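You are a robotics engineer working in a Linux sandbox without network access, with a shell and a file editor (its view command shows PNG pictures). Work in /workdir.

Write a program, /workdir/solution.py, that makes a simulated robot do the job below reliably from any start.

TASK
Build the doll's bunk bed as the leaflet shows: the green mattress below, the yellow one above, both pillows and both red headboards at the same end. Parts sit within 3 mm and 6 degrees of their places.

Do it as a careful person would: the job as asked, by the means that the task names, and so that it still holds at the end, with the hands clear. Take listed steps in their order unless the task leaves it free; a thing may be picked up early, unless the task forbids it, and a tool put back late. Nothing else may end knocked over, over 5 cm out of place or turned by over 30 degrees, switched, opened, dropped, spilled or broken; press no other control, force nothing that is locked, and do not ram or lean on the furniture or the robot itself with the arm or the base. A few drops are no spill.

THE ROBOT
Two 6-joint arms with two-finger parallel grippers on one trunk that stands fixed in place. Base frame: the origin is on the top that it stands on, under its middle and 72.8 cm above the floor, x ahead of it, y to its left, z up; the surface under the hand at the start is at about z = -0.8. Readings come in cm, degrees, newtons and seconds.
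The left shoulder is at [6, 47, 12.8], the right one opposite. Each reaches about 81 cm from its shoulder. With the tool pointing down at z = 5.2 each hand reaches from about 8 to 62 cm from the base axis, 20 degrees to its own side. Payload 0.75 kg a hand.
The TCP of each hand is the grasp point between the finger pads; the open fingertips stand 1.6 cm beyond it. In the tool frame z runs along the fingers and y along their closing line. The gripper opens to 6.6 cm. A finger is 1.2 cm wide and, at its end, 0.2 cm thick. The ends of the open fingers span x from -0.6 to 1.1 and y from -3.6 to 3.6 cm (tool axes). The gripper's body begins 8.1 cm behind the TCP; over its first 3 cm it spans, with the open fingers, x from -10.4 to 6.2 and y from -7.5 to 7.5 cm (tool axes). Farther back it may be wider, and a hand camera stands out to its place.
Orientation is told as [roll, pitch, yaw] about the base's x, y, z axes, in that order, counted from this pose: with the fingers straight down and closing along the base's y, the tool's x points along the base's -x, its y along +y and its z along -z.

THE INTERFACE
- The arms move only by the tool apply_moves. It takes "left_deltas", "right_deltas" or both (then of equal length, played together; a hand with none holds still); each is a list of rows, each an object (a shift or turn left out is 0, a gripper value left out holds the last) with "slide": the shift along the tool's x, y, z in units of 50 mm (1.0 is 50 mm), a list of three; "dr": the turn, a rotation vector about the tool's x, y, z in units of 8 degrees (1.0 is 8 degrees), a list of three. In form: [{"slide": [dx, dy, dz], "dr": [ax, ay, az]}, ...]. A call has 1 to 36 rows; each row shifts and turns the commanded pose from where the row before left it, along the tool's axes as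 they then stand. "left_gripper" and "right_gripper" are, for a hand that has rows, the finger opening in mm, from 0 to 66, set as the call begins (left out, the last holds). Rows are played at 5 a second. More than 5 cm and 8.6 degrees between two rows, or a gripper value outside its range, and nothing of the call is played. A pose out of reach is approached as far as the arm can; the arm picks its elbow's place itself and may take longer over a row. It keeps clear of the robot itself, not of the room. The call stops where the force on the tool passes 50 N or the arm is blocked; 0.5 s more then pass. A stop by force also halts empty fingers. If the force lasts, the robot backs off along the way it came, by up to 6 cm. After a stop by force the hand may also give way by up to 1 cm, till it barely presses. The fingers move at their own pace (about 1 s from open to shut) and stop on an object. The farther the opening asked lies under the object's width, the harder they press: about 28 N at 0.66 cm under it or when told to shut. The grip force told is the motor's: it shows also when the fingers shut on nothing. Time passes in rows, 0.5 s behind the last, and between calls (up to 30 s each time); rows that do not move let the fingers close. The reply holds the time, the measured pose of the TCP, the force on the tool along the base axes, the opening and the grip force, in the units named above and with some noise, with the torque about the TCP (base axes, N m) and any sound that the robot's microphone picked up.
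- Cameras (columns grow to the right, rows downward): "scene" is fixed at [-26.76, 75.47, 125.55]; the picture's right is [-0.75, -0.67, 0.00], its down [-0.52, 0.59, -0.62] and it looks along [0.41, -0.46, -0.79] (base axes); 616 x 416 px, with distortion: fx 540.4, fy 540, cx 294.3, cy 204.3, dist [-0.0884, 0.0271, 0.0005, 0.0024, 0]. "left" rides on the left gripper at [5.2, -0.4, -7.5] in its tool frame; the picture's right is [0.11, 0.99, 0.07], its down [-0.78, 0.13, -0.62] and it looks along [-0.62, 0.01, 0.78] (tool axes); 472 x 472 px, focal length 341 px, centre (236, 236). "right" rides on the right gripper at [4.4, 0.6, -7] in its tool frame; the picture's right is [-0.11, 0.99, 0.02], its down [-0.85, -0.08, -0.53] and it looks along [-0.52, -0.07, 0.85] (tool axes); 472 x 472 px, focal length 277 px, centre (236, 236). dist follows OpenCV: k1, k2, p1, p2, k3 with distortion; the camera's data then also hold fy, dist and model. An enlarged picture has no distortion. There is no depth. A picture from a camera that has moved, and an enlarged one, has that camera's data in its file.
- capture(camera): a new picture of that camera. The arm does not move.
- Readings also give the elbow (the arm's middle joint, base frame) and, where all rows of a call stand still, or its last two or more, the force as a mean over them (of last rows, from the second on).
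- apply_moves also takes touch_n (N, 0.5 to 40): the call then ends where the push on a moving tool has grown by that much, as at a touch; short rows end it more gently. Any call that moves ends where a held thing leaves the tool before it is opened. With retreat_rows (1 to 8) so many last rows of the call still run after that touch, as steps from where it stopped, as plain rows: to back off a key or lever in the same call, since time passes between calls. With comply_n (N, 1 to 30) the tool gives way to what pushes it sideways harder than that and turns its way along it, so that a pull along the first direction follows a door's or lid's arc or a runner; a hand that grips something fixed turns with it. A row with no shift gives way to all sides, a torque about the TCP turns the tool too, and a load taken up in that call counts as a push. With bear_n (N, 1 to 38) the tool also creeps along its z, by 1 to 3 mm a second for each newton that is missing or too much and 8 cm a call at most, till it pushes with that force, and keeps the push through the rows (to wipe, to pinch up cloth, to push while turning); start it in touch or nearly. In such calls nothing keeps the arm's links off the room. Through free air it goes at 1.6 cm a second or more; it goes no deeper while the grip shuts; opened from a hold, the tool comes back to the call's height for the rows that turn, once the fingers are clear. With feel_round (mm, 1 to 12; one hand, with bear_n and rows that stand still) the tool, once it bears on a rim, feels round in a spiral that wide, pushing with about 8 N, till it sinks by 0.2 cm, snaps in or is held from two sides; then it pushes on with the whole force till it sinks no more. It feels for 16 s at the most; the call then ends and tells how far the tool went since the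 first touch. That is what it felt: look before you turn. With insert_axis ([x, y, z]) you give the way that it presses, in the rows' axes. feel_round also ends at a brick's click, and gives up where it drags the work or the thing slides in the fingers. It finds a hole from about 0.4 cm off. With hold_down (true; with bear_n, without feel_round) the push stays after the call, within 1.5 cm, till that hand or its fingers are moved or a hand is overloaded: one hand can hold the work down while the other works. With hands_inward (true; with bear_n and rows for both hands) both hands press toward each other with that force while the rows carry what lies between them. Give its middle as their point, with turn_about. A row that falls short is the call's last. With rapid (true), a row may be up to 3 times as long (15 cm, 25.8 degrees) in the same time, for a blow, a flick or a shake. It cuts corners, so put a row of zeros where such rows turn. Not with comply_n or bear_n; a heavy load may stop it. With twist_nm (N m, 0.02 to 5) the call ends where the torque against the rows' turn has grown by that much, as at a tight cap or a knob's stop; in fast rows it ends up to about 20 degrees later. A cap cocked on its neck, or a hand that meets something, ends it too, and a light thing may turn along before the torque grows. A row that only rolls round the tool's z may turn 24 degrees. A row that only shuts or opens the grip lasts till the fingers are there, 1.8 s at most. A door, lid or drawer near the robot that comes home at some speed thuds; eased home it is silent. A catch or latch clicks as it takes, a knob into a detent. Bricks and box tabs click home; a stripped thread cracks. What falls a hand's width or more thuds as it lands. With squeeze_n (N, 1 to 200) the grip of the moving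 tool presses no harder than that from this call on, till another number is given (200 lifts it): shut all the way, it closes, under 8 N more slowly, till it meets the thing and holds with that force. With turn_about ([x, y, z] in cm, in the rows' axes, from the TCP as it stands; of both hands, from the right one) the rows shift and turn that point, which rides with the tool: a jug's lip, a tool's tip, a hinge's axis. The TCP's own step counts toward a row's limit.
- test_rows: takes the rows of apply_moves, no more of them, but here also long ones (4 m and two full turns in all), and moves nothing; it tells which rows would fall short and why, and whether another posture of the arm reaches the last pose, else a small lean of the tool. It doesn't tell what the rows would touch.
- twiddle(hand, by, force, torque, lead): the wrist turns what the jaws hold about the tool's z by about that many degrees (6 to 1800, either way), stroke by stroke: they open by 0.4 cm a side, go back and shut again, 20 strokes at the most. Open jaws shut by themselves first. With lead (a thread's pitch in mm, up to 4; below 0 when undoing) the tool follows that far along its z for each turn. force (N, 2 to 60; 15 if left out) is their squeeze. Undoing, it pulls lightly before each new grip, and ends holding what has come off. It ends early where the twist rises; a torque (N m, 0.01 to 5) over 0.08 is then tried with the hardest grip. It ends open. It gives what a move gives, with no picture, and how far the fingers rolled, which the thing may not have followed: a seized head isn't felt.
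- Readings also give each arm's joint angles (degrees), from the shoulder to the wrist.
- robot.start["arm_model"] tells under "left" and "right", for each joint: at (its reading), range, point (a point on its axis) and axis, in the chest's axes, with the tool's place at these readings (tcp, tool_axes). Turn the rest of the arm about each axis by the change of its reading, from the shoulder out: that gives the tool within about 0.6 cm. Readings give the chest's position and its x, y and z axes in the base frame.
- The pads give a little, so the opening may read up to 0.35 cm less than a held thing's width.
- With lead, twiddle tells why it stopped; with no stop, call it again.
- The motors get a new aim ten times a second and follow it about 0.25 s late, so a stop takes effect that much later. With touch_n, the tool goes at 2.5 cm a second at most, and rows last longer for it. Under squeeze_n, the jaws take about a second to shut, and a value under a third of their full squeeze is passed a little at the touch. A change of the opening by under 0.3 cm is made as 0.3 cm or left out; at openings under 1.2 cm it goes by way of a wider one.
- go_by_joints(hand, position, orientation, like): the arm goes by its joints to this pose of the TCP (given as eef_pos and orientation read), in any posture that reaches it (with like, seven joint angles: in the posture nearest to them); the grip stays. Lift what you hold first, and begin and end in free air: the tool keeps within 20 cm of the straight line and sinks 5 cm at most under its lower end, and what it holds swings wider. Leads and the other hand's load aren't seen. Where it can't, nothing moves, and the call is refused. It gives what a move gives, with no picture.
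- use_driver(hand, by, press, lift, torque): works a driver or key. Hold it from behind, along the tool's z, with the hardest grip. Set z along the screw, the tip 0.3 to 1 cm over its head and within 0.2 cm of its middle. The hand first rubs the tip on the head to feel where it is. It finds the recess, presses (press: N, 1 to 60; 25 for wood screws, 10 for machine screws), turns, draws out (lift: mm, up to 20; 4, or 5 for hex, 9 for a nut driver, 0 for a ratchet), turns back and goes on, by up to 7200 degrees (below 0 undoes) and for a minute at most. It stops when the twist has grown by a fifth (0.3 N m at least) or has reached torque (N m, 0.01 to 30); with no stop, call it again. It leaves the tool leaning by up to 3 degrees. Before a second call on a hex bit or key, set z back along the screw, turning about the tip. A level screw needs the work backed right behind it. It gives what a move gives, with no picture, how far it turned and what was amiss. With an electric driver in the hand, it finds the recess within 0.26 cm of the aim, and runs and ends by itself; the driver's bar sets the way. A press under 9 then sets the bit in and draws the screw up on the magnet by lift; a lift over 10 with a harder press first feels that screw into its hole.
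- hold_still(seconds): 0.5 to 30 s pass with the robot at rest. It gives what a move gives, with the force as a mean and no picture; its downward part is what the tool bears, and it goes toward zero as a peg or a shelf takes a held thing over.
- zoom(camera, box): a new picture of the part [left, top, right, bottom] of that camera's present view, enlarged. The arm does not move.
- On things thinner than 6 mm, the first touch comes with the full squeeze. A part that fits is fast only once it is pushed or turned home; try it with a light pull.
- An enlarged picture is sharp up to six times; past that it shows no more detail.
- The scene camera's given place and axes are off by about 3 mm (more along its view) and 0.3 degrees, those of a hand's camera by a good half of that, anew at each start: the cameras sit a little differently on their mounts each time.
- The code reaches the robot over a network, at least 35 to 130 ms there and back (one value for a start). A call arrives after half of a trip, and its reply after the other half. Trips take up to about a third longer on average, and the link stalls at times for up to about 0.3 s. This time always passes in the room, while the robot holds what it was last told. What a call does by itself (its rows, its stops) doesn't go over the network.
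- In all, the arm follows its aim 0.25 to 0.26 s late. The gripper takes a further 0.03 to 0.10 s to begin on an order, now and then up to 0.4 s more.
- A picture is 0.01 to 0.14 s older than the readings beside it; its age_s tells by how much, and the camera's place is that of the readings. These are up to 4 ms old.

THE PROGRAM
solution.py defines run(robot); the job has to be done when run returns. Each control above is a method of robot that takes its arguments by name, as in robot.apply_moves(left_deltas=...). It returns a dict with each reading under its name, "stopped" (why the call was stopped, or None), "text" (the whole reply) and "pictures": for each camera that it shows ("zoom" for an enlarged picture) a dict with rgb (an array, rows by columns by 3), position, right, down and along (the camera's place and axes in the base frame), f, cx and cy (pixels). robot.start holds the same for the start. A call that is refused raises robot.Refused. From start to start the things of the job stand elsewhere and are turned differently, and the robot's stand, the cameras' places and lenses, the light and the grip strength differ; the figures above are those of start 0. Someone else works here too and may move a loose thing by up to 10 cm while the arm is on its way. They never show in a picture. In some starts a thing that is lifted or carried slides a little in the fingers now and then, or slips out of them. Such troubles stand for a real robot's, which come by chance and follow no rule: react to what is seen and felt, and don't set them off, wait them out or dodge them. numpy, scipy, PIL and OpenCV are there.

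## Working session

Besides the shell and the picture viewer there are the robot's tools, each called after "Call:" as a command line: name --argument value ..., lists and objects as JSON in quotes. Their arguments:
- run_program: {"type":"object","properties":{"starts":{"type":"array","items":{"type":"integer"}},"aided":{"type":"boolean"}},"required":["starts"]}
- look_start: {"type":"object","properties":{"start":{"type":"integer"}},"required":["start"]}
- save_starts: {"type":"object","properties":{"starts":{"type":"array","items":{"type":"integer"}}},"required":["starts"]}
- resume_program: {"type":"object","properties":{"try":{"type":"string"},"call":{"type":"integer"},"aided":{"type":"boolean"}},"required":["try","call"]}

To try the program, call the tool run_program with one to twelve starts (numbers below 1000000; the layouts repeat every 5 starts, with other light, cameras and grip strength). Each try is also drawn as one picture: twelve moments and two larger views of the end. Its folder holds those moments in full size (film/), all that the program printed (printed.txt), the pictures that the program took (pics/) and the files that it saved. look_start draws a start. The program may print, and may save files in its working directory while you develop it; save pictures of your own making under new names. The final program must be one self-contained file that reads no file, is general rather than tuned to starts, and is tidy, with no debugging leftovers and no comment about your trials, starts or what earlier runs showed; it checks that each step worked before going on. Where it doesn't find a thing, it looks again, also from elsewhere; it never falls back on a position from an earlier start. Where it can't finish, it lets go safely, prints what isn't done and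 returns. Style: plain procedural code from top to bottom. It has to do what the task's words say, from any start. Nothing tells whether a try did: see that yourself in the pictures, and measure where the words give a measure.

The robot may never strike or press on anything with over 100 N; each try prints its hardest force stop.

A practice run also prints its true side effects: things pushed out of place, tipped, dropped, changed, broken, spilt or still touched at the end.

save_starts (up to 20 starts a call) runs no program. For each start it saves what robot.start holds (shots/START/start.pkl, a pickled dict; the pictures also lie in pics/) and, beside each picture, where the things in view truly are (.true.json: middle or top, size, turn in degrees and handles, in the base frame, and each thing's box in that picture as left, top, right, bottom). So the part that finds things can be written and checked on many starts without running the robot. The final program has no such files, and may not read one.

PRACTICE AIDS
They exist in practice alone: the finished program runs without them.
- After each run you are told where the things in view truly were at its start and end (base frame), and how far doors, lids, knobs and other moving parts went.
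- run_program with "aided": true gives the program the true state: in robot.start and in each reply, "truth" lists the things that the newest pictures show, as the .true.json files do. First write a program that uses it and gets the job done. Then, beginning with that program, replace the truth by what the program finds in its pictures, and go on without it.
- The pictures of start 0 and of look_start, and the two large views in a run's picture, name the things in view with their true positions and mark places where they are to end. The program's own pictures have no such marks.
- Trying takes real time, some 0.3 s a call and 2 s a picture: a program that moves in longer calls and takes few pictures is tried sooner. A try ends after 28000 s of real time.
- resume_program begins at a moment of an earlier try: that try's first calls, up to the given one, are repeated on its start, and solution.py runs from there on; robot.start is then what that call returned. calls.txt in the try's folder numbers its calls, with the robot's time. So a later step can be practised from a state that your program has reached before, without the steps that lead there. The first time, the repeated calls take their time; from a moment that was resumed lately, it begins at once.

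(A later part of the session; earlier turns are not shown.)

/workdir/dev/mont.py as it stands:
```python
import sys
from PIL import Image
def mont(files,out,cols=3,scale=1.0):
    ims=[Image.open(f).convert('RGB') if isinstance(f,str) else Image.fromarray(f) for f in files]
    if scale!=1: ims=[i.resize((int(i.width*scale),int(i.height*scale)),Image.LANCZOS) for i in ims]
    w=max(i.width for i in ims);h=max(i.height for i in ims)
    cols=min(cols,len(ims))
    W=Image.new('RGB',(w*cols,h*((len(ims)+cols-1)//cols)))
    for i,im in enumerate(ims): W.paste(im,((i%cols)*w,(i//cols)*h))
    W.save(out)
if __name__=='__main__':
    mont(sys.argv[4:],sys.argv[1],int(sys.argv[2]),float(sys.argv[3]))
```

```bash
cd /workdir && cat src/d_4_work.py; cat dev/debug.py; cat dev/res.sh dev/lg.sh dev/sum.py dev/dv.py
```

```text
# ---------------------------------------------------------------- picking up

APPROACH = 3.5


def frame_of(job, kind):
    return next(thing for thing in job['things'] if thing['kind'] == kind)


def seat_of(job, step):
    return frame_of(job, step[1])['pose'] @ shift(*np.multiply(step[2], job['size']))


def soft(thing):
    return KINDS[thing['kind']] is MATTRESS


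def awkwardness(job, arm, tool, opening, points):
    """How near a tool pose is to the arm's limits and to other things; infinite if it won't do."""
    joints = min(joint_room(arm, tool), joint_room(arm, raised(tool, APPROACH))) if tool[2, 2] < -0.3 else 0
    if joints < 1:
        return np.inf
    boxes = hand_boxes(opening)
    tips, rest = boxes[boxes[:, 5] > -2], boxes[boxes[:, 5] <= -2]
    at_tips = min(gap(points, tips, tool), room_left(carry(tool, box_corners(tips)), job['board'] - 0.3))
    at_rest = min(gap(points, rest, tool), room_left(carry(tool, box_corners(rest)), job['board']))
    if at_tips < -0.3 or at_rest < 0:
        return np.inf
    return max(0, 1 - joints / 12) + 2 * max(0, 0.5 - at_tips) + max(0, 1.5 - at_rest)


def off_the_ground(job, thing, tool):
    """The tool drawn back till its tips are clear of what the thing rests on."""
    half = width_of(job, thing) / 2 + 0.5
    tips = carry(tool, list(product((PAD - 0.6, PAD + 0.6), (-half, half), [TIP])))
    too_low = max(spots_of(job, thing)[:, 2].min(), job['board']) + 0.05 - tips[:, 2].min()
    return tool @ shift(0, 0, max(too_low, 0) / min(tool[2, 2], -0.3))


def plan_grip(job, thing, seat):
    """The easiest way to hold a thing both where it is and in its seat:
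    (cost, arm, its turn as it lies, tool pose in the part, its turn in the seat)."""
    def to_take(tool):
        shallow = off_the_ground(job, thing, tool)
        lost = apart(tool, shallow, 0)
        return lost + awkwardness(job, arm, shallow, min(width + 1.6, 6.6), points) if lost < kind['bite'] + 0.3 else np.inf

    def to_seat(tool):
        return awkwardness(job, arm, tool, width + 0.5, points)

    def options(T, effort):
        tools = [(same, T @ same @ grip) for same in kind['same']]
        rated = [(effort(tool), same, tool) for same, tool in tools if tool[2, 2] < -0.3]
        return [(cost, same, joints_for(arm, tool)) for cost, same, tool in rated if cost < np.inf]

    kind, points, width, plans = KINDS[thing['kind']], obstacles(job, thing), width_of(job, thing), []
    for arm, (point, yaw), lean in product(job['arms'].values(), kind['grips'], range(-65, 66, 5)):
        grip = (shift(*np.multiply(point, job['size'])) @ turn(0, 0, yaw) @ DOWN @ turn(0, lean, 0)
                @ shift(-PAD, 0, kind['bite'] - TIP))
        cost, takes = abs(lean + 5) / 25 + max(0, lean - 5, -25 - lean) / 10, options(thing['pose'], to_take)
        for take, put in product(takes, takes and options(seat, to_seat)):
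            twist = abs(take[2][5] - put[2][5]) + abs(take[2][3]) + abs(put[2][3]) + abs(put[2][5]) / 4
            plans.append((cost + take[0] + put[0] + twist / 200, arm, take[1], grip, put[1]))
    return min(plans, key=lambda plan: plan[0], default=None)


def look_closely(job, arm, thing):
    """Updates a loose thing's pose from the hand's camera, or forgets it. True if it is about where it was."""
    before = thing['pose']
    T, score = fit_loose(job, thing, [before], snap(job, arm, spots_of(job, thing)), True)
    if score < 0.6:
        forget(job, thing)
        return False
    thing['pose'] = T
    return apart(T, before, 5) < 1.3


def open_wide(job, arm):
    """Opens the fingers as far as there is room, so that they hide little from the camera."""
    for opening in (6.6, 5.5, 4.5, 3.5):
        if opening > arm['opening'] + 0.4 and gap(obstacles(job), hand_boxes(opening), tool_pose(arm)) > 0.5:
            set_grip(job, arm, opening)


def let_go(job, arm, opening):
    set_grip(job, arm, opening)
    if arm['opening'] < min(opening, 6.6) - 0.2:
        set_grip(job, arm, arm['opening'] - 0.05)
    move(job, arm, within_reach(arm, tool_pose(arm) @ shift(0, 0, -APPROACH)), pace=1.2, free=False)
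    open_wide(job, arm)


def pick_up(job, arm, thing, grip):
    """True once the thing hangs in the fingers."""
    width = width_of(job, thing)
    if not travel(job, arm, thing['pose'] @ grip @ shift(0, 0, -APPROACH)):
        return False
    open_wide(job, arm)
    if not look_closely(job, arm, thing):
        return False
    goal = off_the_ground(job, thing, thing['pose'] @ grip)
    for allowed in (0.2, 0.25, 0.3, 0.4):
        move(job, arm, goal @ shift(0, 0, -2.5), opening=width + 1.6)
        move(job, arm, goal, pace=0.8, free=False)
        if apart(tool_pose(arm), goal, 0) < allowed:
            set_grip(job, arm, width - 0.25 if soft(thing) else 0)
            break
    if not holds(job, arm, thing):
        let_go(job, arm, width + 1.6)
        return False
    thing['grip'], thing['origin'] = inv(thing['pose']) @ tool_pose(arm), thing['pose']
    up = thing['pose'][:3, 2] if thing['pose'][2, 2] > 0.99 else np.array([0, 0, 1])
    move(job, arm, shift(*APPROACH * up) @ tool_pose(arm), pace=0.8)
    return holds(job, arm, thing)


def put_back(job, arm, thing):
    """Returns the held thing to where it was taken from."""
    thing['pose'] = thing['origin']
    if travel(job, arm, raised(thing['pose'] @ thing['grip'], APPROACH), thing):
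        move(job, arm, thing['pose'] @ thing['grip'], pace=0.6, free=False)
    let_go(job, arm, width_of(job, thing) + 0.7)


# ---------------------------------------------------------------- watching the bed


def built(job):
    return [thing for thing in job['things'] if thing['seated']]


def bed_spots(job):
    return np.vstack([spots_of(job, thing) for thing in built(job)])


def top_frame(job):
    """The highest frame of the bed so far, and its shape with the posts that stand."""
    frame = max((thing for thing in built(job) if 'frame' in thing['kind']), key=lambda thing: thing['pose'][2, 3])
    rods = [rod + (inv(frame['pose']) @ post['pose'])[[0, 1, 3, 2, 2], [3, 3, 0, 3, 3]]
            for post in built(job) if post['kind'] == 'post' for rod in job['shapes']['post']['rods']]
    return frame, dict(job['shapes'][frame['kind']], rods=np.reshape(rods, (-1, 5)))


def follow_bed(job, arm, closer=()):
    """Looks at the whole bed and takes over any shift of it; False if it isn't to be seen."""
    frame, shape = top_frame(job)
    T, score = fit(shape, frame['pose'], [snap(job, arm, bed_spots(job)), *closer], (0.3, 0.3, 0.01, 0.02, 0.02, 1), 0.5,
                   covers_for(job, frame))
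    if score < 0.5:
        picture, upright = snap(job, arm), shift(*-frame['pose'][:2, 3], 0) @ frame['pose']
        guesses = candidates(shape, [turn(0, 0, yaw) @ upright for yaw in range(-60, 61, 4)], picture, T[:3, 3], 12)
        T, score = best_fit(shape, [T] + [guess for _, guess in guesses], [picture], (1, 1, 0.01, 0.02, 0.02, 5), 0.7)
    if score >= 0.5:
        change = T @ inv(frame['pose'])
        job['bed'] = change @ job['bed']
        for thing in built(job):
            thing['pose'] = change @ thing['pose']
    return score >= 0.5


def two_views(job, arm, thing, step):
    """Pictures of a part and its seat from both hands, made to agree by the frame that both show."""
    (frame, shape), own, seat, around = top_frame(job), job['shapes'][thing['kind']], seat_of(job, step), bed_spots(job)
    around = around[box_distances(own['bounds'], carry(inv(seat), around)).min(1) < 4]
    near, far = (snap(job, each, np.vstack([spots_of(job, thing), carry(seat, own['spots']), around]))
                 for each in (arm, other_arm(job, arm)))
    follow_bed(job, other_arm(job, arm), [far])
    guesses = [shift(*arm['bias']) @ frame['pose'] @ shift(x, 0, 0) for x in (0, -0.15, 0.15)]
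    pictures, covers = [near, snap(job, arm, bed_spots(job))], covers_for(job, frame)
    fits = [fit(shape, guess, pictures, (0.1, 0.1, 0.05, 0.1, 0.1, 0.3), 0.3, covers, seat) for guess in guesses]
    T, _ = max([(guesses[0], 0.45), (fits[0][0], fits[0][1] + 0.03)] + fits, key=lambda pair: pair[1])
    change = frame['pose'] @ inv(T)
    arm['bias'] = (inv(change) @ seat - seat)[:3, 3]
    near['camera'] = change @ near['camera']
    near['covers'] = [(fingers, change @ tool) for fingers, tool in near['covers']]
    return [near, far]


# ---------------------------------------------------------------- seating


def measure_grip(job, arm, thing, step):
    """Sees how the part sits in the fingers; False if it isn't in them."""
    thing['pose'] = tool_pose(arm) @ inv(thing['grip'])
    if not holds(job, arm, thing):
        return False
    pictures, tool = two_views(job, arm, thing, step), tool_pose(arm)
    shape, covers = job['shapes'][thing['kind']], covers_for(job, thing)
    T, score = fit(shape, thing['pose'], pictures, (0.3, 0.15, 0.3, 1.5, 4, 1.5), 0.35, covers, tool)
    if score < 0.7:
        slides = [tool @ shift(x, 0, z) @ turn(0, swing, 0) @ inv(thing['grip'])
                  for x, z, swing in product((-0.6, 0, 0.6), (-0.5, 0, 0.6), (-16, -8, 0, 8, 16))]
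        T, score = best_fit(shape, [T] + slides, pictures, (0.5, 0.15, 0.5, 1.5, 8, 1.5), 0.5, covers, tool)
    if score > 0.5:
        thing['pose'], thing['grip'] = T, inv(T) @ tool
        if soft(thing):
            thing['grip'][2, 3] = max(thing['grip'][2, 3], TIP + 1.3)
    return True


def key_offsets(job, thing, seat, T):
    """Where the keys of a part at pose T are from their seated places."""
    keys = np.multiply(KINDS[thing['kind']]['keys'], job['size'])
    return carry(inv(seat) @ T, keys) - keys


def ease_in(job, arm, thing, seat):
    """Lines the held part up just over its seat and feels its way in; False if it got stuck."""
    def offsets(q):
        return key_offsets(job, thing, seat, true_tool(arm['side'], arm['errors'], q) @ inv(thing['grip']))

    def height():
        return offsets(arm['q'])[:, 2].mean()

    kind = KINDS[thing['kind']]
    gates, seated = np.multiply(kind['gates'], job['size']), seat @ thing['grip']
    for allowed in np.arange(0.6, 1.7, 0.1):
        move(job, arm, raised(seated, gates[0] + 2.2), raised(seated, gates[0] + 0.35), pace=1)
        aside = offsets(sunk(arm, height() - gates[0]))[:, :2]
        if not holds(job, arm, thing):
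            return False
        if norm(aside / kind['play'], axis=1).max() < allowed:
            break
    for gate in gates:
        for _ in range(2):
            sink(job, arm, max(height() - gate, 0) + (kind['probe'] or 0.5))
            if not kind['probe'] or height() < gate - 0.25:
                break
        else:
            return False
    move(job, arm, raised(seated, -0.25), pace=0.35, free=False)
    return True


def seat_part(job, arm, thing, step, same):
    """Carries the held part to its seat and lowers it in. True once it is in, still held."""
    def over_seat(height):
        return raised(seat_of(job, step) @ same, gates[0] + height) @ thing['grip']

    gates = KINDS[thing['kind']]['gates']
    follow_bed(job, other_arm(job, arm))
    if not travel(job, arm, over_seat(2.5), thing) or not measure_grip(job, arm, thing, step):
        return False
    for attempt in range(30):
        move(job, arm, over_seat(2.5), over_seat(0.7), pace=1)
        if not measure_grip(job, arm, thing, step):
            return False
        dither = min(0.02 * attempt, 0.14) * turn(0, 0, 137 * attempt)[:3, 0] * (1, 0.5, 0)
        if ease_in(job, arm, thing, seat_of(job, step) @ shift(*dither) @ same) and measure_grip(job, arm, thing, step):
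            highest = key_offsets(job, thing, seat_of(job, step) @ same, thing['pose'])[:, 2].max()
            if highest < (0.7 if soft(thing) else 0.5 * gates[-1]):
                return True
        move(job, arm, raised(tool_pose(arm), 1.5), pace=1, free=False)
    return False


def sits_right(job, arm, thing, step, same):
    """Whether a part that was let go is in its seat. One that isn't to be seen is forgotten."""
    shape = job['shapes'][thing['kind']]
    pictures = two_views(job, arm, thing, step)
    seat = seat_of(job, step) @ same
    T, score = best_fit(shape, [thing['pose'], seat], pictures, (0.3, 0.3, 0.3, 2, 2, 2), 0.5, covers_for(job, thing))
    if score < 0.5:
        forget(job, thing)
        return False
    thing['pose'] = T
    offsets = key_offsets(job, thing, seat, T)
    return norm(offsets.mean(0)[:2]) < 0.3 and offsets[:, 2].max() < 0.22


def try_step(job, step):
    """One go at a step of the leaflet."""
    def loose():
        return [thing for thing in job['things'] if thing['kind'] == step[0] and not thing['seated']]

    search(job, step[0])
    plans = [(plan, thing) for thing in loose() if (plan := plan_grip(job, thing, seat_of(job, step)))]
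    if not plans:
        for thing in loose():
            forget(job, thing)
        return
    (_, arm, lying, grip, same), thing = min(plans, key=lambda pair: pair[0][0] - 9 * ('grip' in pair[1]))
    thing['pose'] = thing['pose'] @ lying
    if not stand_by(job, other_arm(job, arm)) or not pick_up(job, arm, thing, grip):
        return
    if seat_part(job, arm, thing, step, same):
        let_go(job, arm, width_of(job, thing) + 0.7)
        if sits_right(job, arm, thing, step, same):
            thing['seated'], thing['pose'] = step, seat_of(job, step)
    elif holds(job, arm, thing):
        put_back(job, arm, thing)
    else:
        thing['pose'] = tool_pose(arm) @ inv(thing['grip'])
        forget(job, thing)
        let_go(job, arm, arm['opening'] + 0.7)


def steps_left(job):
    return [step for step in STEPS if not any(thing['seated'] == step for thing in job['things'])]


def run(robot):
    job = start_job(robot)
    arms = list(job['arms'].values())
    if not any(calibrate(job, order) for order in (arms, arms[::-1], arms)):
        print('Not done: the lower frame was not found, so nothing was built.')
        return
    survey(job, [kind for kind in KINDS if kind != 'lower frame'], BOARD_PLACES, (0, 1), False)
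    tried = []
    while steps_left(job) and tried.count(steps_left(job)[0]) < 8:
        tried.append(steps_left(job)[0])
        try_step(job, tried[-1])
    for arm in arms:
        stand_by(job, arm)
    if steps_left(job):
        print('Not done:', ', '.join(step[0] for step in steps_left(job)))


# ---- debug hooks (dev only)
import pickle, time
np.set_printoptions(suppress=True, linewidth=200, precision=2)
_DBG = dict(n=0, log=open('log.txt', 'w'), moves=[], truth={}, t0=time.time(), job=None, pics=[])
def dbg(*a):
    a = ['[' + ' '.join('%g' % (round(float(v), 2) + 0) for v in x) + ']' if isinstance(x, np.ndarray) and x.ndim == 1 else x for x in a]
    print(f"[{time.time()-_DBG['t0']:.0f}/{time.process_time():.0f}]", *a, file=_DBG['log'], flush=True)
def _wrap(name):
    def deco(f):
        orig = globals()[name]
        globals()[name] = lambda *a, **k: f(orig, *a, **k)
    return deco
@_wrap('make_picture')
def _(orig, shot, camera, covers=()):
    p = orig(shot, camera, covers); _DBG['n'] += 1; p['id'] = _DBG['n']
    _DBG['pics'].append(dict(id=p['id'], png=cv2.imencode('.png', shot['rgb'])[1], f=shot['f'], cx=shot['cx'], cy=shot['cy'], camera=camera.copy(), covers=list(covers), fits=[]))
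    return p
@_wrap('fit')
def _(orig, shape, guess, pictures, spread, reach=0.5, covers=(), about=None):
    T, s = orig(shape, guess, pictures, spread, reach, covers, about)
    for p in pictures:
        _DBG['pics'][p['id'] - 1]['fits'].append(dict(shape=shape, guess=guess, T=T, score=s, camera=p['camera'].copy(), spread=spread, reach=reach, covers=list(covers), about=about, ids=[q['id'] for q in pictures]))
    return T, s
@_wrap('take_readings')
def _(orig, job, reply):
    _DBG['job'] = job; _DBG['reply'] = reply
    if reply.get('stopped') or 'out of reach' in reply.get('text', '') or 'sound' in reply.get('text', ''): dbg('!!', reply.get('stopped'), [l for l in reply['text'].split('\n') if not l.startswith(('left_', 'right_', 'chest', 'truth'))])
    return orig(job, reply)
@_wrap('move')
def _(orig, job, arm, *tools, **k):
    q0 = arm['q']; r = orig(job, arm, *tools, **k); T = tool_pose(arm); tool = tools[-1]
    _DBG['moves'].append(dict(side=arm['side'], q0=q0, goals=[joints_for(arm, t) for t in tools], q=arm['q'], tool=tool, T=T, k=k))
    dbg('    move', arm['side'][0], *[t[:3, 3].round(1) for t in tools], 'miss', T[:3, 3] - tool[:3, 3], to_six(T @ inv(tool))[3:].round(1), 'F', _DBG['reply'][arm['side'] + '_wrist_force'], 't', _DBG['reply']['t'])
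    return r
@_wrap('solve_errors')
def _(orig, job, s):
    r = orig(job, s); dbg('cal', r.round(1), round(job['size'], 4), to_six(job['bed'])); return r
def _dump():
    job = {k: v for k, v in _DBG['job'].items() if k != 'robot'}
    pickle.dump(dict(pics=_DBG['pics'], moves=_DBG['moves'], job=job, truth=_DBG['job']['robot'].start.get('truth'), extra=_DBG.get('extra')), open('log.pkl', 'wb'))
def _last(n): return ' '.join(f"#{p['id']}:" + ','.join('%.2f' % f['score'] for f in p['fits'][-5:]) for p in _DBG['pics'][n:])
@_wrap('spot')
def _(orig, job, arm, kind, *a, **k):
    n = _DBG['n']; m = len(job['things']); r = orig(job, arm, kind, *a, **k)
    if _DBG['n'] > n: dbg('spot', kind, _last(n), '->', *[to_six(t['pose']).round(1) for t in job['things'][m:]])
    return r
@_wrap('plan_grip')
def _(orig, job, thing, *a, **k):
    r = orig(job, thing, *a, **k)
    dbg('plan', thing['kind'], r and (round(float(r[0]), 2), r[1]['side'], 'lean', round(float(np.degrees(np.arcsin(r[3][2, 0]))))), r and joints_for(r[1], thing['pose'] @ r[2] @ r[3]).round()); return r
@_wrap('look_closely')
def _(orig, job, arm, thing, *a, **k):
    n = _DBG['n']; T = thing['pose']; r = orig(job, arm, thing, *a, **k); dbg('  look', r, _last(n), to_six(inv(T) @ thing['pose'])); return r
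@_wrap('follow_bed')
def _(orig, job, *a):
    thing = top_frame(job)[0]; n = _DBG['n']; T = thing['pose']; r = orig(job, *a); d = to_six(inv(T) @ thing['pose'])
    if not r or norm(d[:3]) > 0.05 or abs(d[5]) > .3: dbg('  bed', r, _last(n), d)
    return r
def _off(job, thing, step):
    return min((to_six(inv(seat_of(job, step)) @ thing['pose'] @ a) for a in KINDS[thing['kind']]['same']), key=lambda s: norm(s[3:]))
@_wrap('measure_grip')
def _(orig, job, arm, thing, step):
    n = _DBG['n']; G = thing['grip']; r = orig(job, arm, thing, step); seat = seat_of(job, step); ps = _DBG['pics'][n:]
    if not ps: dbg('  meas False'); return r
    sc = max(f['score'] for f in ps[0]['fits'][3:])
    dbg('  meas', sc > .5, arm['opening'], f"#{ps[0]['id']}:{max(f['score'] for f in ps[0]['fits'][:3]):.2f},{ps[1]['fits'][0]['score']:.2f} n{len(ps[0]['fits'])-3}:{sc:.2f}", 'd', to_six(inv(thing['grip']) @ G).round(1), 'off', _off(job, thing, step), 'reg', seat[:3, :3].T @ arm['bias']); return r
@_wrap('ease_in')
def _(orig, job, arm, thing, seat, *a):
    n = len(_DBG['moves']); _DBG['ease'] = (thing, seat, []); r = orig(job, arm, thing, seat, *a)
    dbg('  ease', r, 'draws', len(_DBG['moves']) - n, *_DBG['ease'][2]); _DBG['ease'] = None; return r
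@_wrap('sink')
def _(orig, job, arm, depth):
    e = _DBG.get('ease')
    if e and not e[2]: e[2].append(key_offsets(job, e[0], e[1], tool_pose(arm) @ inv(e[0]['grip'])).mean(0))
    orig(job, arm, depth)
    if e: e[2].append(key_offsets(job, e[0], e[1], tool_pose(arm) @ inv(e[0]['grip'])).mean(0))
@_wrap('set_grip')
def _(orig, job, arm, o, *a):
    r = orig(job, arm, o, *a); dbg('    grip', round(o, 2), arm['opening'], _DBG['reply'][arm['side'] + '_grasp_force']); return r
@_wrap('pick_up')
def _(orig, job, arm, thing, *a, **k):
    r = orig(job, arm, thing, *a, **k); dbg('PICK', thing['kind'], r, arm['opening']); return r
@_wrap('sits_right')
def _(orig, job, arm, thing, step, *a, **k):
    n = _DBG['n']; r = orig(job, arm, thing, step, *a, **k); dbg('SEAT', thing['kind'], r, _last(n).split()[0], _off(job, thing, step)); return r
@_wrap('forget')
def _(orig, job, thing): dbg('FORGET', thing['kind'], thing['pose'][:3, 3]); return orig(job, thing)
@_wrap('put_back')
def _(orig, job, arm, thing): dbg('PUTBACK', thing['kind']); return orig(job, arm, thing)
class _Count:
    def __init__(self, r): self._r = r; self.n = 0
    def __getattr__(self, k):
        v = getattr(self._r, k)
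        if k in ('start', 'Refused'): return v
        def f(*a, **kw):
            self.n += 1; r = v(*a, **kw)
            if r.get('truth'): _DBG.setdefault('extra', []).append((self.n, _DBG['n'] + 1, k, r['truth']))
            return r
        return f
@_wrap('try_step')
def _(orig, job, step, *a, **k):
    n = job['robot'].n; dbg('STEP', step, 'call', n)
    pickle.dump((n, {k: v for k, v in job.items() if k != 'robot'}), open(f'state{n}.pkl', 'wb'))
    if globals().get('STOP_AT') is not None and STEPS.index(step) >= STOP_AT: raise SystemExit
    return orig(job, step, *a, **k)
@_wrap('start_job')
def _(orig, robot):
    if robot.start['t'] < 5: return orig(robot)
    import base64, zlib
    robot.n, job = pickle.loads(zlib.decompress(base64.b64decode(RESUME))); job['robot'] = robot; job['resumed'] = True
    job['shapes'] = make_shapes(job['size']); _DBG['job'] = job
    return job
@_wrap('calibrate')
def _(orig, job, *a):
    r = job.get('resumed') or orig(job, *a)
    dbg('calibrated' if r else 'CALFAIL', *[np.abs(arm['errors'] / ERROR_SPREAD).max().round(1) for arm in job['arms'].values()]); return r
@_wrap('run')
def _(orig, robot):
    try: return orig(_Count(robot))
    except SystemExit: pass
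    except Exception:
        import traceback; dbg(traceback.format_exc()); print('CRASH', traceback.format_exc()[-600:])
    finally: _dump()
#!/bin/bash
# res.sh RUN CALL [STOP_AT]: builds a debug program that resumes from that state
cd /workdir; python3 -c "
import base64,zlib
print('RESUME =',repr(base64.b64encode(zlib.compress(open('runs/$1/state$2.pkl','rb').read()))))
print('STOP_AT = ${3:-None}')" > /tmp/resume.py; ./build.sh dev/debug.py /tmp/resume.py
#!/bin/bash
# lg.sh RUN from-pattern : log without moves
sed -n "/${2:-STEP}/,\$p" /workdir/runs/$1/log.txt | grep -v "   move\|   grip\|plan" | cut -d' ' -f2- | cut -c1-${3:-170}
import sys,re,glob
for pat in sys.argv[1:]:
  for d in sorted(glob.glob(f'/workdir/runs/{pat}*')):
    out=[]
    for l in open(d+'/log.txt'):
        w=l.split()
        if len(w)<2: continue
        if w[1]=='STEP': out.append(' '+w[2][2:5]+w[-1]+':')
        elif w[1]=='PICK' and 'False' in l: out.append('P!')
        elif w[1]=='ease': out.append('e' if w[2]=='True' else '.')
        elif w[1]=='SEAT' and 'False' in l: out.append('S!')
        elif w[1]=='meas' and w[2]=='False': out.append('m!')
        elif w[1]=='look' and w[2]=='False': out.append('l!')
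        elif w[1]=='bed' and w[2]=='False': out.append('b!')
        elif w[1]=='!!': out.append('<drop>' if 'left the tool' in l else '<reach>' if 'out of reach' in l else '<snd>' if w[2]=='None' else '<stop>')
        elif w[1].isupper() and w[1] not in('PICK','SEAT'): out.append('<'+w[1]+'>')
        elif 'Traceback' in l: out.append('CRASH')
    print(d.split('/')[-1],w[0],''.join(out))
import sys,os,pickle,time
sys.path.insert(0,'/workdir/dev')
_src=''.join(open('/workdir/src/'+f).read() for f in sorted(os.listdir('/workdir/src')) if f.endswith('.py'))
open('/tmp/S_clean.py','w').write(_src);exec(compile(_src,'/tmp/S_clean.py','exec'))
from mont import mont
np.set_printoptions(suppress=True,linewidth=200,precision=2)
def load(run): return pickle.load(open(f'/workdir/runs/{run}/log.pkl','rb'))
def getpic(L,i):
    e=L['pics'][i-1];p=make_picture(dict(rgb=cv2.imdecode(e['png'],1),f=e['f'],cx=e['cx'],cy=e['cy']),e['camera'],e['covers']);p['raw']=cv2.imdecode(e['png'],1);p['id']=i;return p
def dot(im,uv,c,r=12):
    for u,v in np.reshape(uv,(-1,2)): cv2.circle(im,(int(np.clip(u,-999,999)*16),int(np.clip(v,-999,999)*16)),r,c,-1,cv2.LINE_AA,4)
def drawbox(im,p,boxes,T,c=(0,255,0)):
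    for b in boxes:
        P=carry(T,box_corners([b]))
        for i in range(8):
            for k in(1,2,4):
                if not i&k:
                    Q=np.linspace(P[i],P[i+k],20);Q=Q[carry(inv(p['camera']),Q)[:,2]>.5]
                    if len(Q)>1: cv2.polylines(im,[(project(p,Q)*16).astype(np.int32)],False,c,1,cv2.LINE_AA,4)
def draw(p,items,im=None,text=''):
    im=p['raw'].copy() if im is None else im
    for (sh,T,*cv),c in zip(items,[(0,255,0),(255,0,255),(0,255,255),(255,255,0)]*9): dot(im,seen_edges(sh,T,p,cv[0] if cv else [])[1],c,10)
    cv2.putText(im,f"{p['id']} {text}",(3,14),0,.5,(0,0,0),3);cv2.putText(im,f"{p['id']} {text}",(3,14),0,.5,(255,255,255));return im
def show(run,ids,cols=3,scale=1,plain=False):
    L=load(run) if isinstance(run,str) else run;ims=[]
    for i in ids:
        p=getpic(L,i);last={}
        for f in L['pics'][i-1]['fits']:
            if id(f['shape']) not in last or f['score']>=last[id(f['shape'])]['score']: last[id(f['shape'])]=f
        im=p['raw'].copy()
        for f,c in zip(last.values(),[(0,255,0),(255,0,255),(0,255,255),(255,255,0)]*9):
            p['camera']=f['camera']
            if not plain: dot(im,seen_edges(f['shape'],f['T'],p,f['covers'])[1],c,10)
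        ims.append(draw(p,[],im,' '.join(f"{f['score']:.2f}" for f in last.values())))
    mont(ims,'/workdir/pics/m.png',cols,scale)
if __name__=='__main__':
    show(sys.argv[1],[int(a) for a in sys.argv[4:]],int(sys.argv[2]),abs(float(sys.argv[3])),float(sys.argv[3])<0)
NAMES={'bed post':'post','upper bunk frame':'upper frame','bed slat':'slat','bunk ladder':'ladder','lower bunk frame':'lower frame'}
def truths(L,k):
    job=L['job'];t=[t for t in L['truth'] if t['name']=='lower bunk frame'][0]
    G=job['bed']@inv(shift(*t['centre'][:2],t['foot_top_z'][0]+3.2*job['size'])@turn(0,0,t['yaw']+180))
    return carry(G,[t_['centre'] for t_ in L['truth'] if NAMES.get(t_['name'],t_['name'])==k])
```

```bash
cd /workdir && python3 dev/sum.py 024; ls runs/024_start3 | head -30; dev/lg.sh 024_start3 | sed -n 1,70p
```

```text
024_start10 [3376/305]  gre75:<drop>e pos107:e pos140:e pos172:e pos205:e upp238:e sla270:e sla306:e sla343:..e yel400:<drop>e gua433:....................e lad679:...ee.e..b!.b!.b!.b!..................<PUTBACK> lad1058:<FORGET>l!P! lad1060:<FORGET> lad1063:<FORGET> lad1066:<FORGET> lad1069:<FORGET> lad1072:<FORGET> lad1075:<FORGET>
024_start3 [911/112]  gre89:eee pos151:e pos185:e pos219:e pos251:e<FORGET>S! pos283:P! pos303:P! pos315:<FORGET>l!P! pos317:<stop><stop>P! pos348:<FORGET>l!P! pos350:P! pos364:m!m!em!<FORGET>S!
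024_start6 [2342/628]  gre69:<drop>eS! gre101:<drop>b!ee pos147:e pos181:e pos219:e pos251:e upp283:e sla316:..eS! sla373:l!P! sla376:P! sla388:l!P! sla390:<stop>b!b!m!b!m!.b!m!.b!m!.b!m!e sla471:e sla508:e yel543:<drop>e gua576:e lad610:m!m!eb!m!<FORGET>S! lad645:<FORGET> lad651:<FORGET> lad654:<FORGET> lad682:<FORGET> lad713:<FORGET> lad744:<FORGET> lad747:<FORGET>
024_start7 [1686/195]  gre86:<drop>e pos118:e pos150:e pos186:e pos218:e upp250:e sla282:...e sla348:e sla381:e yel416: yel463: yel511: yel559: yel607: yel655: yel703: yel751:
024_start8 [1236/149]  gre72:<drop>ee pos120:e pos154:e pos186:e pos218:e upp251:e sla284:e sla319:.e sla367:e yel399:<drop>eeeeee gua497:e lad529:.e
024_start9 [1609/167]  gre68:<drop>eeeeee pos169:e pos202:e pos235:e pos268:e upp299:<drop>P! upp306:e sla339:m!m!.m!.m!.m!em! sla412:.e sla458:.e yel505:ee gua551:......e lad666:m!m!em!S! lad702:e
calls.txt
film
film.png
log.pkl
log.txt
pics
printed.txt
solution.py
state151.pkl
state185.pkl
state219.pkl
state251.pkl
state283.pkl
state303.pkl
state315.pkl
state317.pkl
state348.pkl
state350.pkl
state364.pkl
state89.pkl
STEP ('green mattress', 'lower frame', (0, 0, -0.8)) call 89
  look True #57:0.95 [0.08 0.16 0 0.64 0.28 -0.02]
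PICK green mattress True 5.06
  meas True 5.06 #59:0.00,0.91 n1:0.72 d [0.1 0 0.3 0.3 0.3 -0.2] off [0.03 0.02 3.95 -0.12 -0.31 0.15] reg [0 0 0]
  meas True 5.06 #63:0.00,0.83 n47:0.87 d [0 0 0 0.5 -0.1 0] off [-0.02 -0.08 2.51 0.3 0.29 -0.08] reg [0 0 0]
  ease True draws 3 [-0.1 -0.09 1.07] [0.1 -0.02 0.14]
  meas True 5.06 #67:0.58,0.82 n47:0.84 d [0 0 0 -0.2 -0.4 0.2] off [-0.04 0.05 0.7 -0.67 0.36 -0.48] reg [0.04 0.03 -0.03]
  meas True 5.06 #71:0.00,0.89 n47:0.84 d [0 0 0 -0.2 0.1 -0.1] off [0.07 0.08 2.42 -0.28 -0.19 0] reg [0.04 0.03 -0.03]
  ease True draws 3 [-0.02 0.06 1.17] [0.12 0.1 0.14]
  meas True 5.06 #75:0.51,0.81 n47:0.88 d [-0.1 0 0 0.1 0.1 0.2] off [-0.05 -0.02 0.67 -0.2 -0.37 -0.29] reg [0.05 0.04 -0.03]
  meas True 5.06 #79:0.00,0.83 n47:0.85 d [0.2 0 0 0.1 0.2 -0.1] off [0.11 -0.04 2.3 -0.14 -0.07 0.06] reg [0.05 0.04 -0.03]
  ease True draws 2 [-0.03 -0.01 0.97] [0.09 0.05 0.23]
  meas True 5.06 #83:0.44,0.80 n47:0.87 d [-0.3 0 0 0 0.2 0] off [-0.21 -0.04 0.62 -0.26 -0.28 0.2] reg [0.03 0.02 -0.03]
SEAT green mattress True #87:0.97,0.97,0.97,0.93,0.97 [-0.17 -0.02 -0.08 0.08 -0.03 0.03]
STEP ('post', 'lower frame', (-8.2, -3.7, 3.6)) call 151
  look True #91:0.91 [-0.03 -0.03 0.12 -0.07 0 0]
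PICK post True 1.18
  meas True 1.18 #93:0.83,0.92 n1:0.85 d [0.1 -0.1 0.1 -0.4 0 0] off [0.09 0.03 3.69 -0.7 0.02 -0.04] reg [-0.03 0.03 0.02]
  meas True 1.18 #97:0.85,0.90 n1:0.84 d [0 0 0 0.1 -0.1 0] off [-0.02 -0.14 1.87 -0.13 0.2 0.22] reg [-0.03 0.01 0.04]
  ease True draws 4 [0.02 0.05 1.46] [-0.11 -0.01 0.42]
  meas True 1.18 #101:0.83,0.88 n1:0.87 d [0 0 0 0.4 -0.4 -0.1] off [-0.06 -0.05 0.03 0.11 0.3 0.04] reg [-0.02 0.01 0.03]
SEAT post True #105:0.83,0.83,0.83,0.79,0.80 [-0.07 -0.04 0.04 0.09 0.19 0]
STEP ('post', 'lower frame', (-8.2, 3.7, 3.6)) call 185
  look True #109:0.92 [0 -0.02 0.11 -0.13 -0.19 0.01]
PICK post True 1.18
  meas True 1.18 #111:0.47,0.73 n1:0.82 d [-0.1 0.1 -0.1 0.4 0.4 0] off [-0.04 0.07 3.8 -0.38 -0.3 -0.32] reg [0.03 0.07 0.01]
  meas True 1.18 #115:0.53,0.74 n47:0.77 d [0 0 0.4 0.2 0.6 0] off [0.07 0.04 0.97 -0.44 -1.04 -0.55] reg [0.02 0.1 -0.02]
  ease True draws 5 [-0.01 -0.01 1.46] [-0.06 -0.1 0.84]
  meas True 1.18 #119:0.71,0.79 n1:0.74 d [0.1 0 -0.1 -0.5 -1.9 0] off [0.07 0 -0.04 0.65 1.77 -0.01] reg [0 0.09 -0.01]
  bed True #125:0.88 [0.02 -0.01 0 0.01 0 -0.4]
SEAT post True #123:0.49,0.50,0.53,0.89,0.89 [-0.06 0.05 0.12 -0.18 -0.29 0.39]
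STEP ('post', 'lower frame', (8.2, -3.7, 3.6)) call 219
  look True #127:0.89 [-0.01 -0.02 0.1 -0.06 -0.06 0]
PICK post True 1.18
  meas True 1.18 #129:0.92,0.84 n1:0.92 d [-0.1 -0.1 0 -0.2 -0.3 0] off [0.04 0.15 3.63 -0.25 0.11 -0.17] reg [0.04 -0.02 -0.02]
  meas True 1.18 #133:0.89,0.84 n1:0.91 d [0 0 0 0 0 0] off [-0.02 0.08 1.82 -0.33 0.1 -0.05] reg [0.04 -0.01 -0.05]
  ease True draws 3 [-0.01 0.05 1.42] [-0.11 -0.1 0.68]
  meas True 1.18 #137:0.85,0.76 n1:0.89 d [0 0 0 0.7 1.1 -0.1] off [-0.08 -0.08 0.02 0.4 -0.94 -0.02] reg [0.06 0.01 -0.03]
SEAT post True #141:0.86,0.85,0.85,0.93,0.93 [-0.04 -0.03 0.04 -0.06 -0.24 0]
STEP ('post', 'lower frame', (8.2, 3.7, 3.6)) call 251
  look True #145:0.88 [-0.01 0 0.04 -0.06 -0.06 0]
PICK post True 1.18
  meas True 1.18 #147:0.87,0.82 n1:0.92 d [0 0 0 0.3 -0.7 0] off [-0.01 -0.09 3.89 -0.01 0.32 -0.16] reg [0.04 0.03 -0.08]
  meas True 1.18 #151:0.90,0.81 n1:0.88 d [0 0 -0.1 0 -0.2 0] off [-0.05 -0.11 2.09 -0.11 0.53 0.25] reg [0.05 0.04 -0.11]
  ease True draws 3 [0.02 0.05 1.53] [-0.15 0.02 0.8]
  meas True 1.18 #155:0.86,0.77 n1:0.89 d [0 0 -0.1 -0.2 3.5 0] off [-0.18 -0.05 0.13 0.5 -2.99 -0.27] reg [0.05 0.06 -0.09]
FORGET post [19.51 8.7 7.26]
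SEAT post False #159:0.76,0.76,0.75,0.07,0.07 [-0.18 -0.05 0.12 0.5 -2.99 -0.26]
STEP ('post', 'lower frame', (8.2, 3.7, 3.6)) call 283
spot post #166:0.39,0.40,0.39,0.40,0.40 -> [20.7 -34.3 1.3 2.3 90 -2.3]
  look True #167:0.77 [0.05 0.24 -0.09 0.03 0.21 0]
PICK post False 2.9
STEP ('post', 'lower frame', (8.2, 3.7, 3.6)) call 303
  look True #168:0.45,0.43,0.40,0.43,0.40 [0.01 0.03 -0.02 0.33 -0.11 0]
PICK post False 2.9
STEP ('post', 'lower frame', (8.2, 3.7, 3.6)) call 315
FORGET post [20.56 -33.97 1.38]
  look False #169:0.13,0.07,0.18,0.39,0.37 [0 0 0 0 0 0]
PICK post False 2.9
STEP ('post', 'lower frame', (8.2, 3.7, 3.6)) call 317
spot post #171:0.41,0.33,0.43,0.40,0.42 #172:0.44,0.39,0.48,0.45,0.45 #173:0.11,0.13,0.07,0.43,0.10 #174:0.47,0.46,0.46,0.44,0.46 ->
spot post #176:0.47,0.47,0.40,0.40,0.40 #177:0.64,0.63,0.65,0.56,0.23 #178:0.44,0.59,0.42,0.39,0.49 #179:0.40,0.35,0.38,0.39,0.38 ->
spot post #181:0.55,0.58,0.55,0.47,0.55 #182:0.33,0.31,0.35,0.39,0.37 -> [21.7 -30 1.3 -125.4 3.7 125.7]
  look True #183:0.40,0.39,0.45,0.39,0.40 [-0.03 -0.03 -0.16 0.18 0.2 0]
!! stopped in row 8 (right hand): the force on the tool passed its limit at 50 N (the readings are from after the stop); the commanded pose is now the measured one ['t: 5
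!! stopped in row 6 (right hand): the force on the tool passed its limit at 60 N (the readings are from after the stop); the commanded pose is now the measured one ['t: 5
PICK post False 6.6
STEP ('post', 'lower frame', (8.2, 3.7, 3.6)) call 348
FORGET post [21.87 -30.02 1.36]
  look False #184:0.41,0.41,0.44,0.40,0.38 [0 0 0 0 0 0]
```

```bash
cd /workdir && grep -n -A22 "#151:" runs/024_start3/log.txt | cut -c1-200; python3 dev/dv.py 024_start3 4 -0.8 155 156 157 158 159 160 161 162
```

```text
192:[553/74]   meas True 1.18 #151:0.90,0.81 n1:0.88 d [0 0 -0.1 0 -0.2 0] off [-0.05 -0.11 2.09 -0.11 0.53 0.25] reg [0.05 0.04 -0.11]
193-[556/74]     move l [19.5 8.6 13] [19.5 8.6 11.1] miss [-0.09 -0.11 -0.03] [0.1 -0.1 0.1] F [1.6, -1.0, 3.3] t 429.4
194-[558/74]     move l [19.5 8.6 13] [19.5 8.6 11.1] miss [0.05 -0.01 0.05] [0.1 0 0.2] F [0.9, -1.2, 2.4] t 432.0
195-[564/74]     move l [19.5 8.6 9.4] miss [0.03 -0.26 0.26] [-0.4 -0.4 -0.3] F [1.5, -4.3, 14.7] t 435.4
196-[564/74]   ease True draws 3 [0.02 0.05 1.53] [-0.15 0.02 0.8]
197-[568/74]   meas True 1.18 #155:0.86,0.77 n1:0.89 d [0 0 -0.1 -0.2 3.5 0] off [-0.18 -0.05 0.13 0.5 -2.99 -0.27] reg [0.05 0.06 -0.09]
198-[572/74]     grip 2.02 1.97 0.0
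199-[573/74]     move l [19.4 8.8 12.8] miss [-0.27 0.07 -0.09] [0.1 0.1 -0.4] F [0.7, 0.2, -5.3] t 440.1
200-[575/74]     grip 6.6 6.6 0.1
201-[578/75] FORGET post [19.51 8.7 7.26]
202-[578/75] SEAT post False #159:0.76,0.76,0.75,0.07,0.07 [-0.18 -0.05 0.12 0.5 -2.99 -0.26]
203-[578/75] STEP ('post', 'lower frame', (8.2, 3.7, 3.6)) call 283
204-[583/75]     move l [19.1 8.8 30.6] [16.9 9 30.6] miss [-0.08 0.06 -0.16] [0.1 0.1 -0.2] F [-1.5, 5.0, -3.3] t 449.2
205-[590/77]     move l [18.7 17 30.4] [18.7 17 29.4] miss [0.12 0.09 0.02] [0.2 0 -0.2] F [2.8, -6.0, 5.1] t 455.1
206-[598/80]     move l [15.2 22.3 29.5] [15.2 22.3 28.5] miss [0.08 -0.09 -0.08] [-0.1 -0.1 0.2] F [2.4, -3.5, 5.1] t 461.3
207-[602/80]     move r [15.3 -20.4 30.6] [15.9 -21.1 30.6] miss [0.06 -0.12 0.02] [-0.1 0 -0.1] F [-1.9, -4.7, -5.1] t 465.9
208-[607/83] spot post #166:0.39,0.40,0.39,0.40,0.40 -> [20.7 -34.3 1.3 2.3 90 -2.3]
209-[607/83] plan post (11.42, 'right', 'lean', -65) [14 -75 128 25 61 -11]
210-[612/83]     move r [24.6 -35.6 30.7] [24.6 -35.6 4.6] miss [-0.14 0.05 0.2] [0.2 -0.1 -0.1] F [1.4, -0.8, 3.5] t 474.6
211-[612/83]   look True #167:0.77 [0.05 0.24 -0.09 0.03 0.21 0]
212-[613/83]     move r [24.7 -35.5 4.8] miss [-0.06 -0.07 0.09] [0 0.2 0.3] F [-5.2, -1.5, 0.4] t 476.1
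213-[616/83]     move r [23.7 -34.6 2.7] miss [0.41 -0.1 0.79] [1.2 -0.6 0] F [3.9, -10.4, 35.3] t 478.2
214-[617/83]     move r [24.7 -35.5 4.8] miss [-0.08 -0.26 -0.08] [0 0.2 -0.3] F [-0.3, -0.5, -5.4] t 479.8
```

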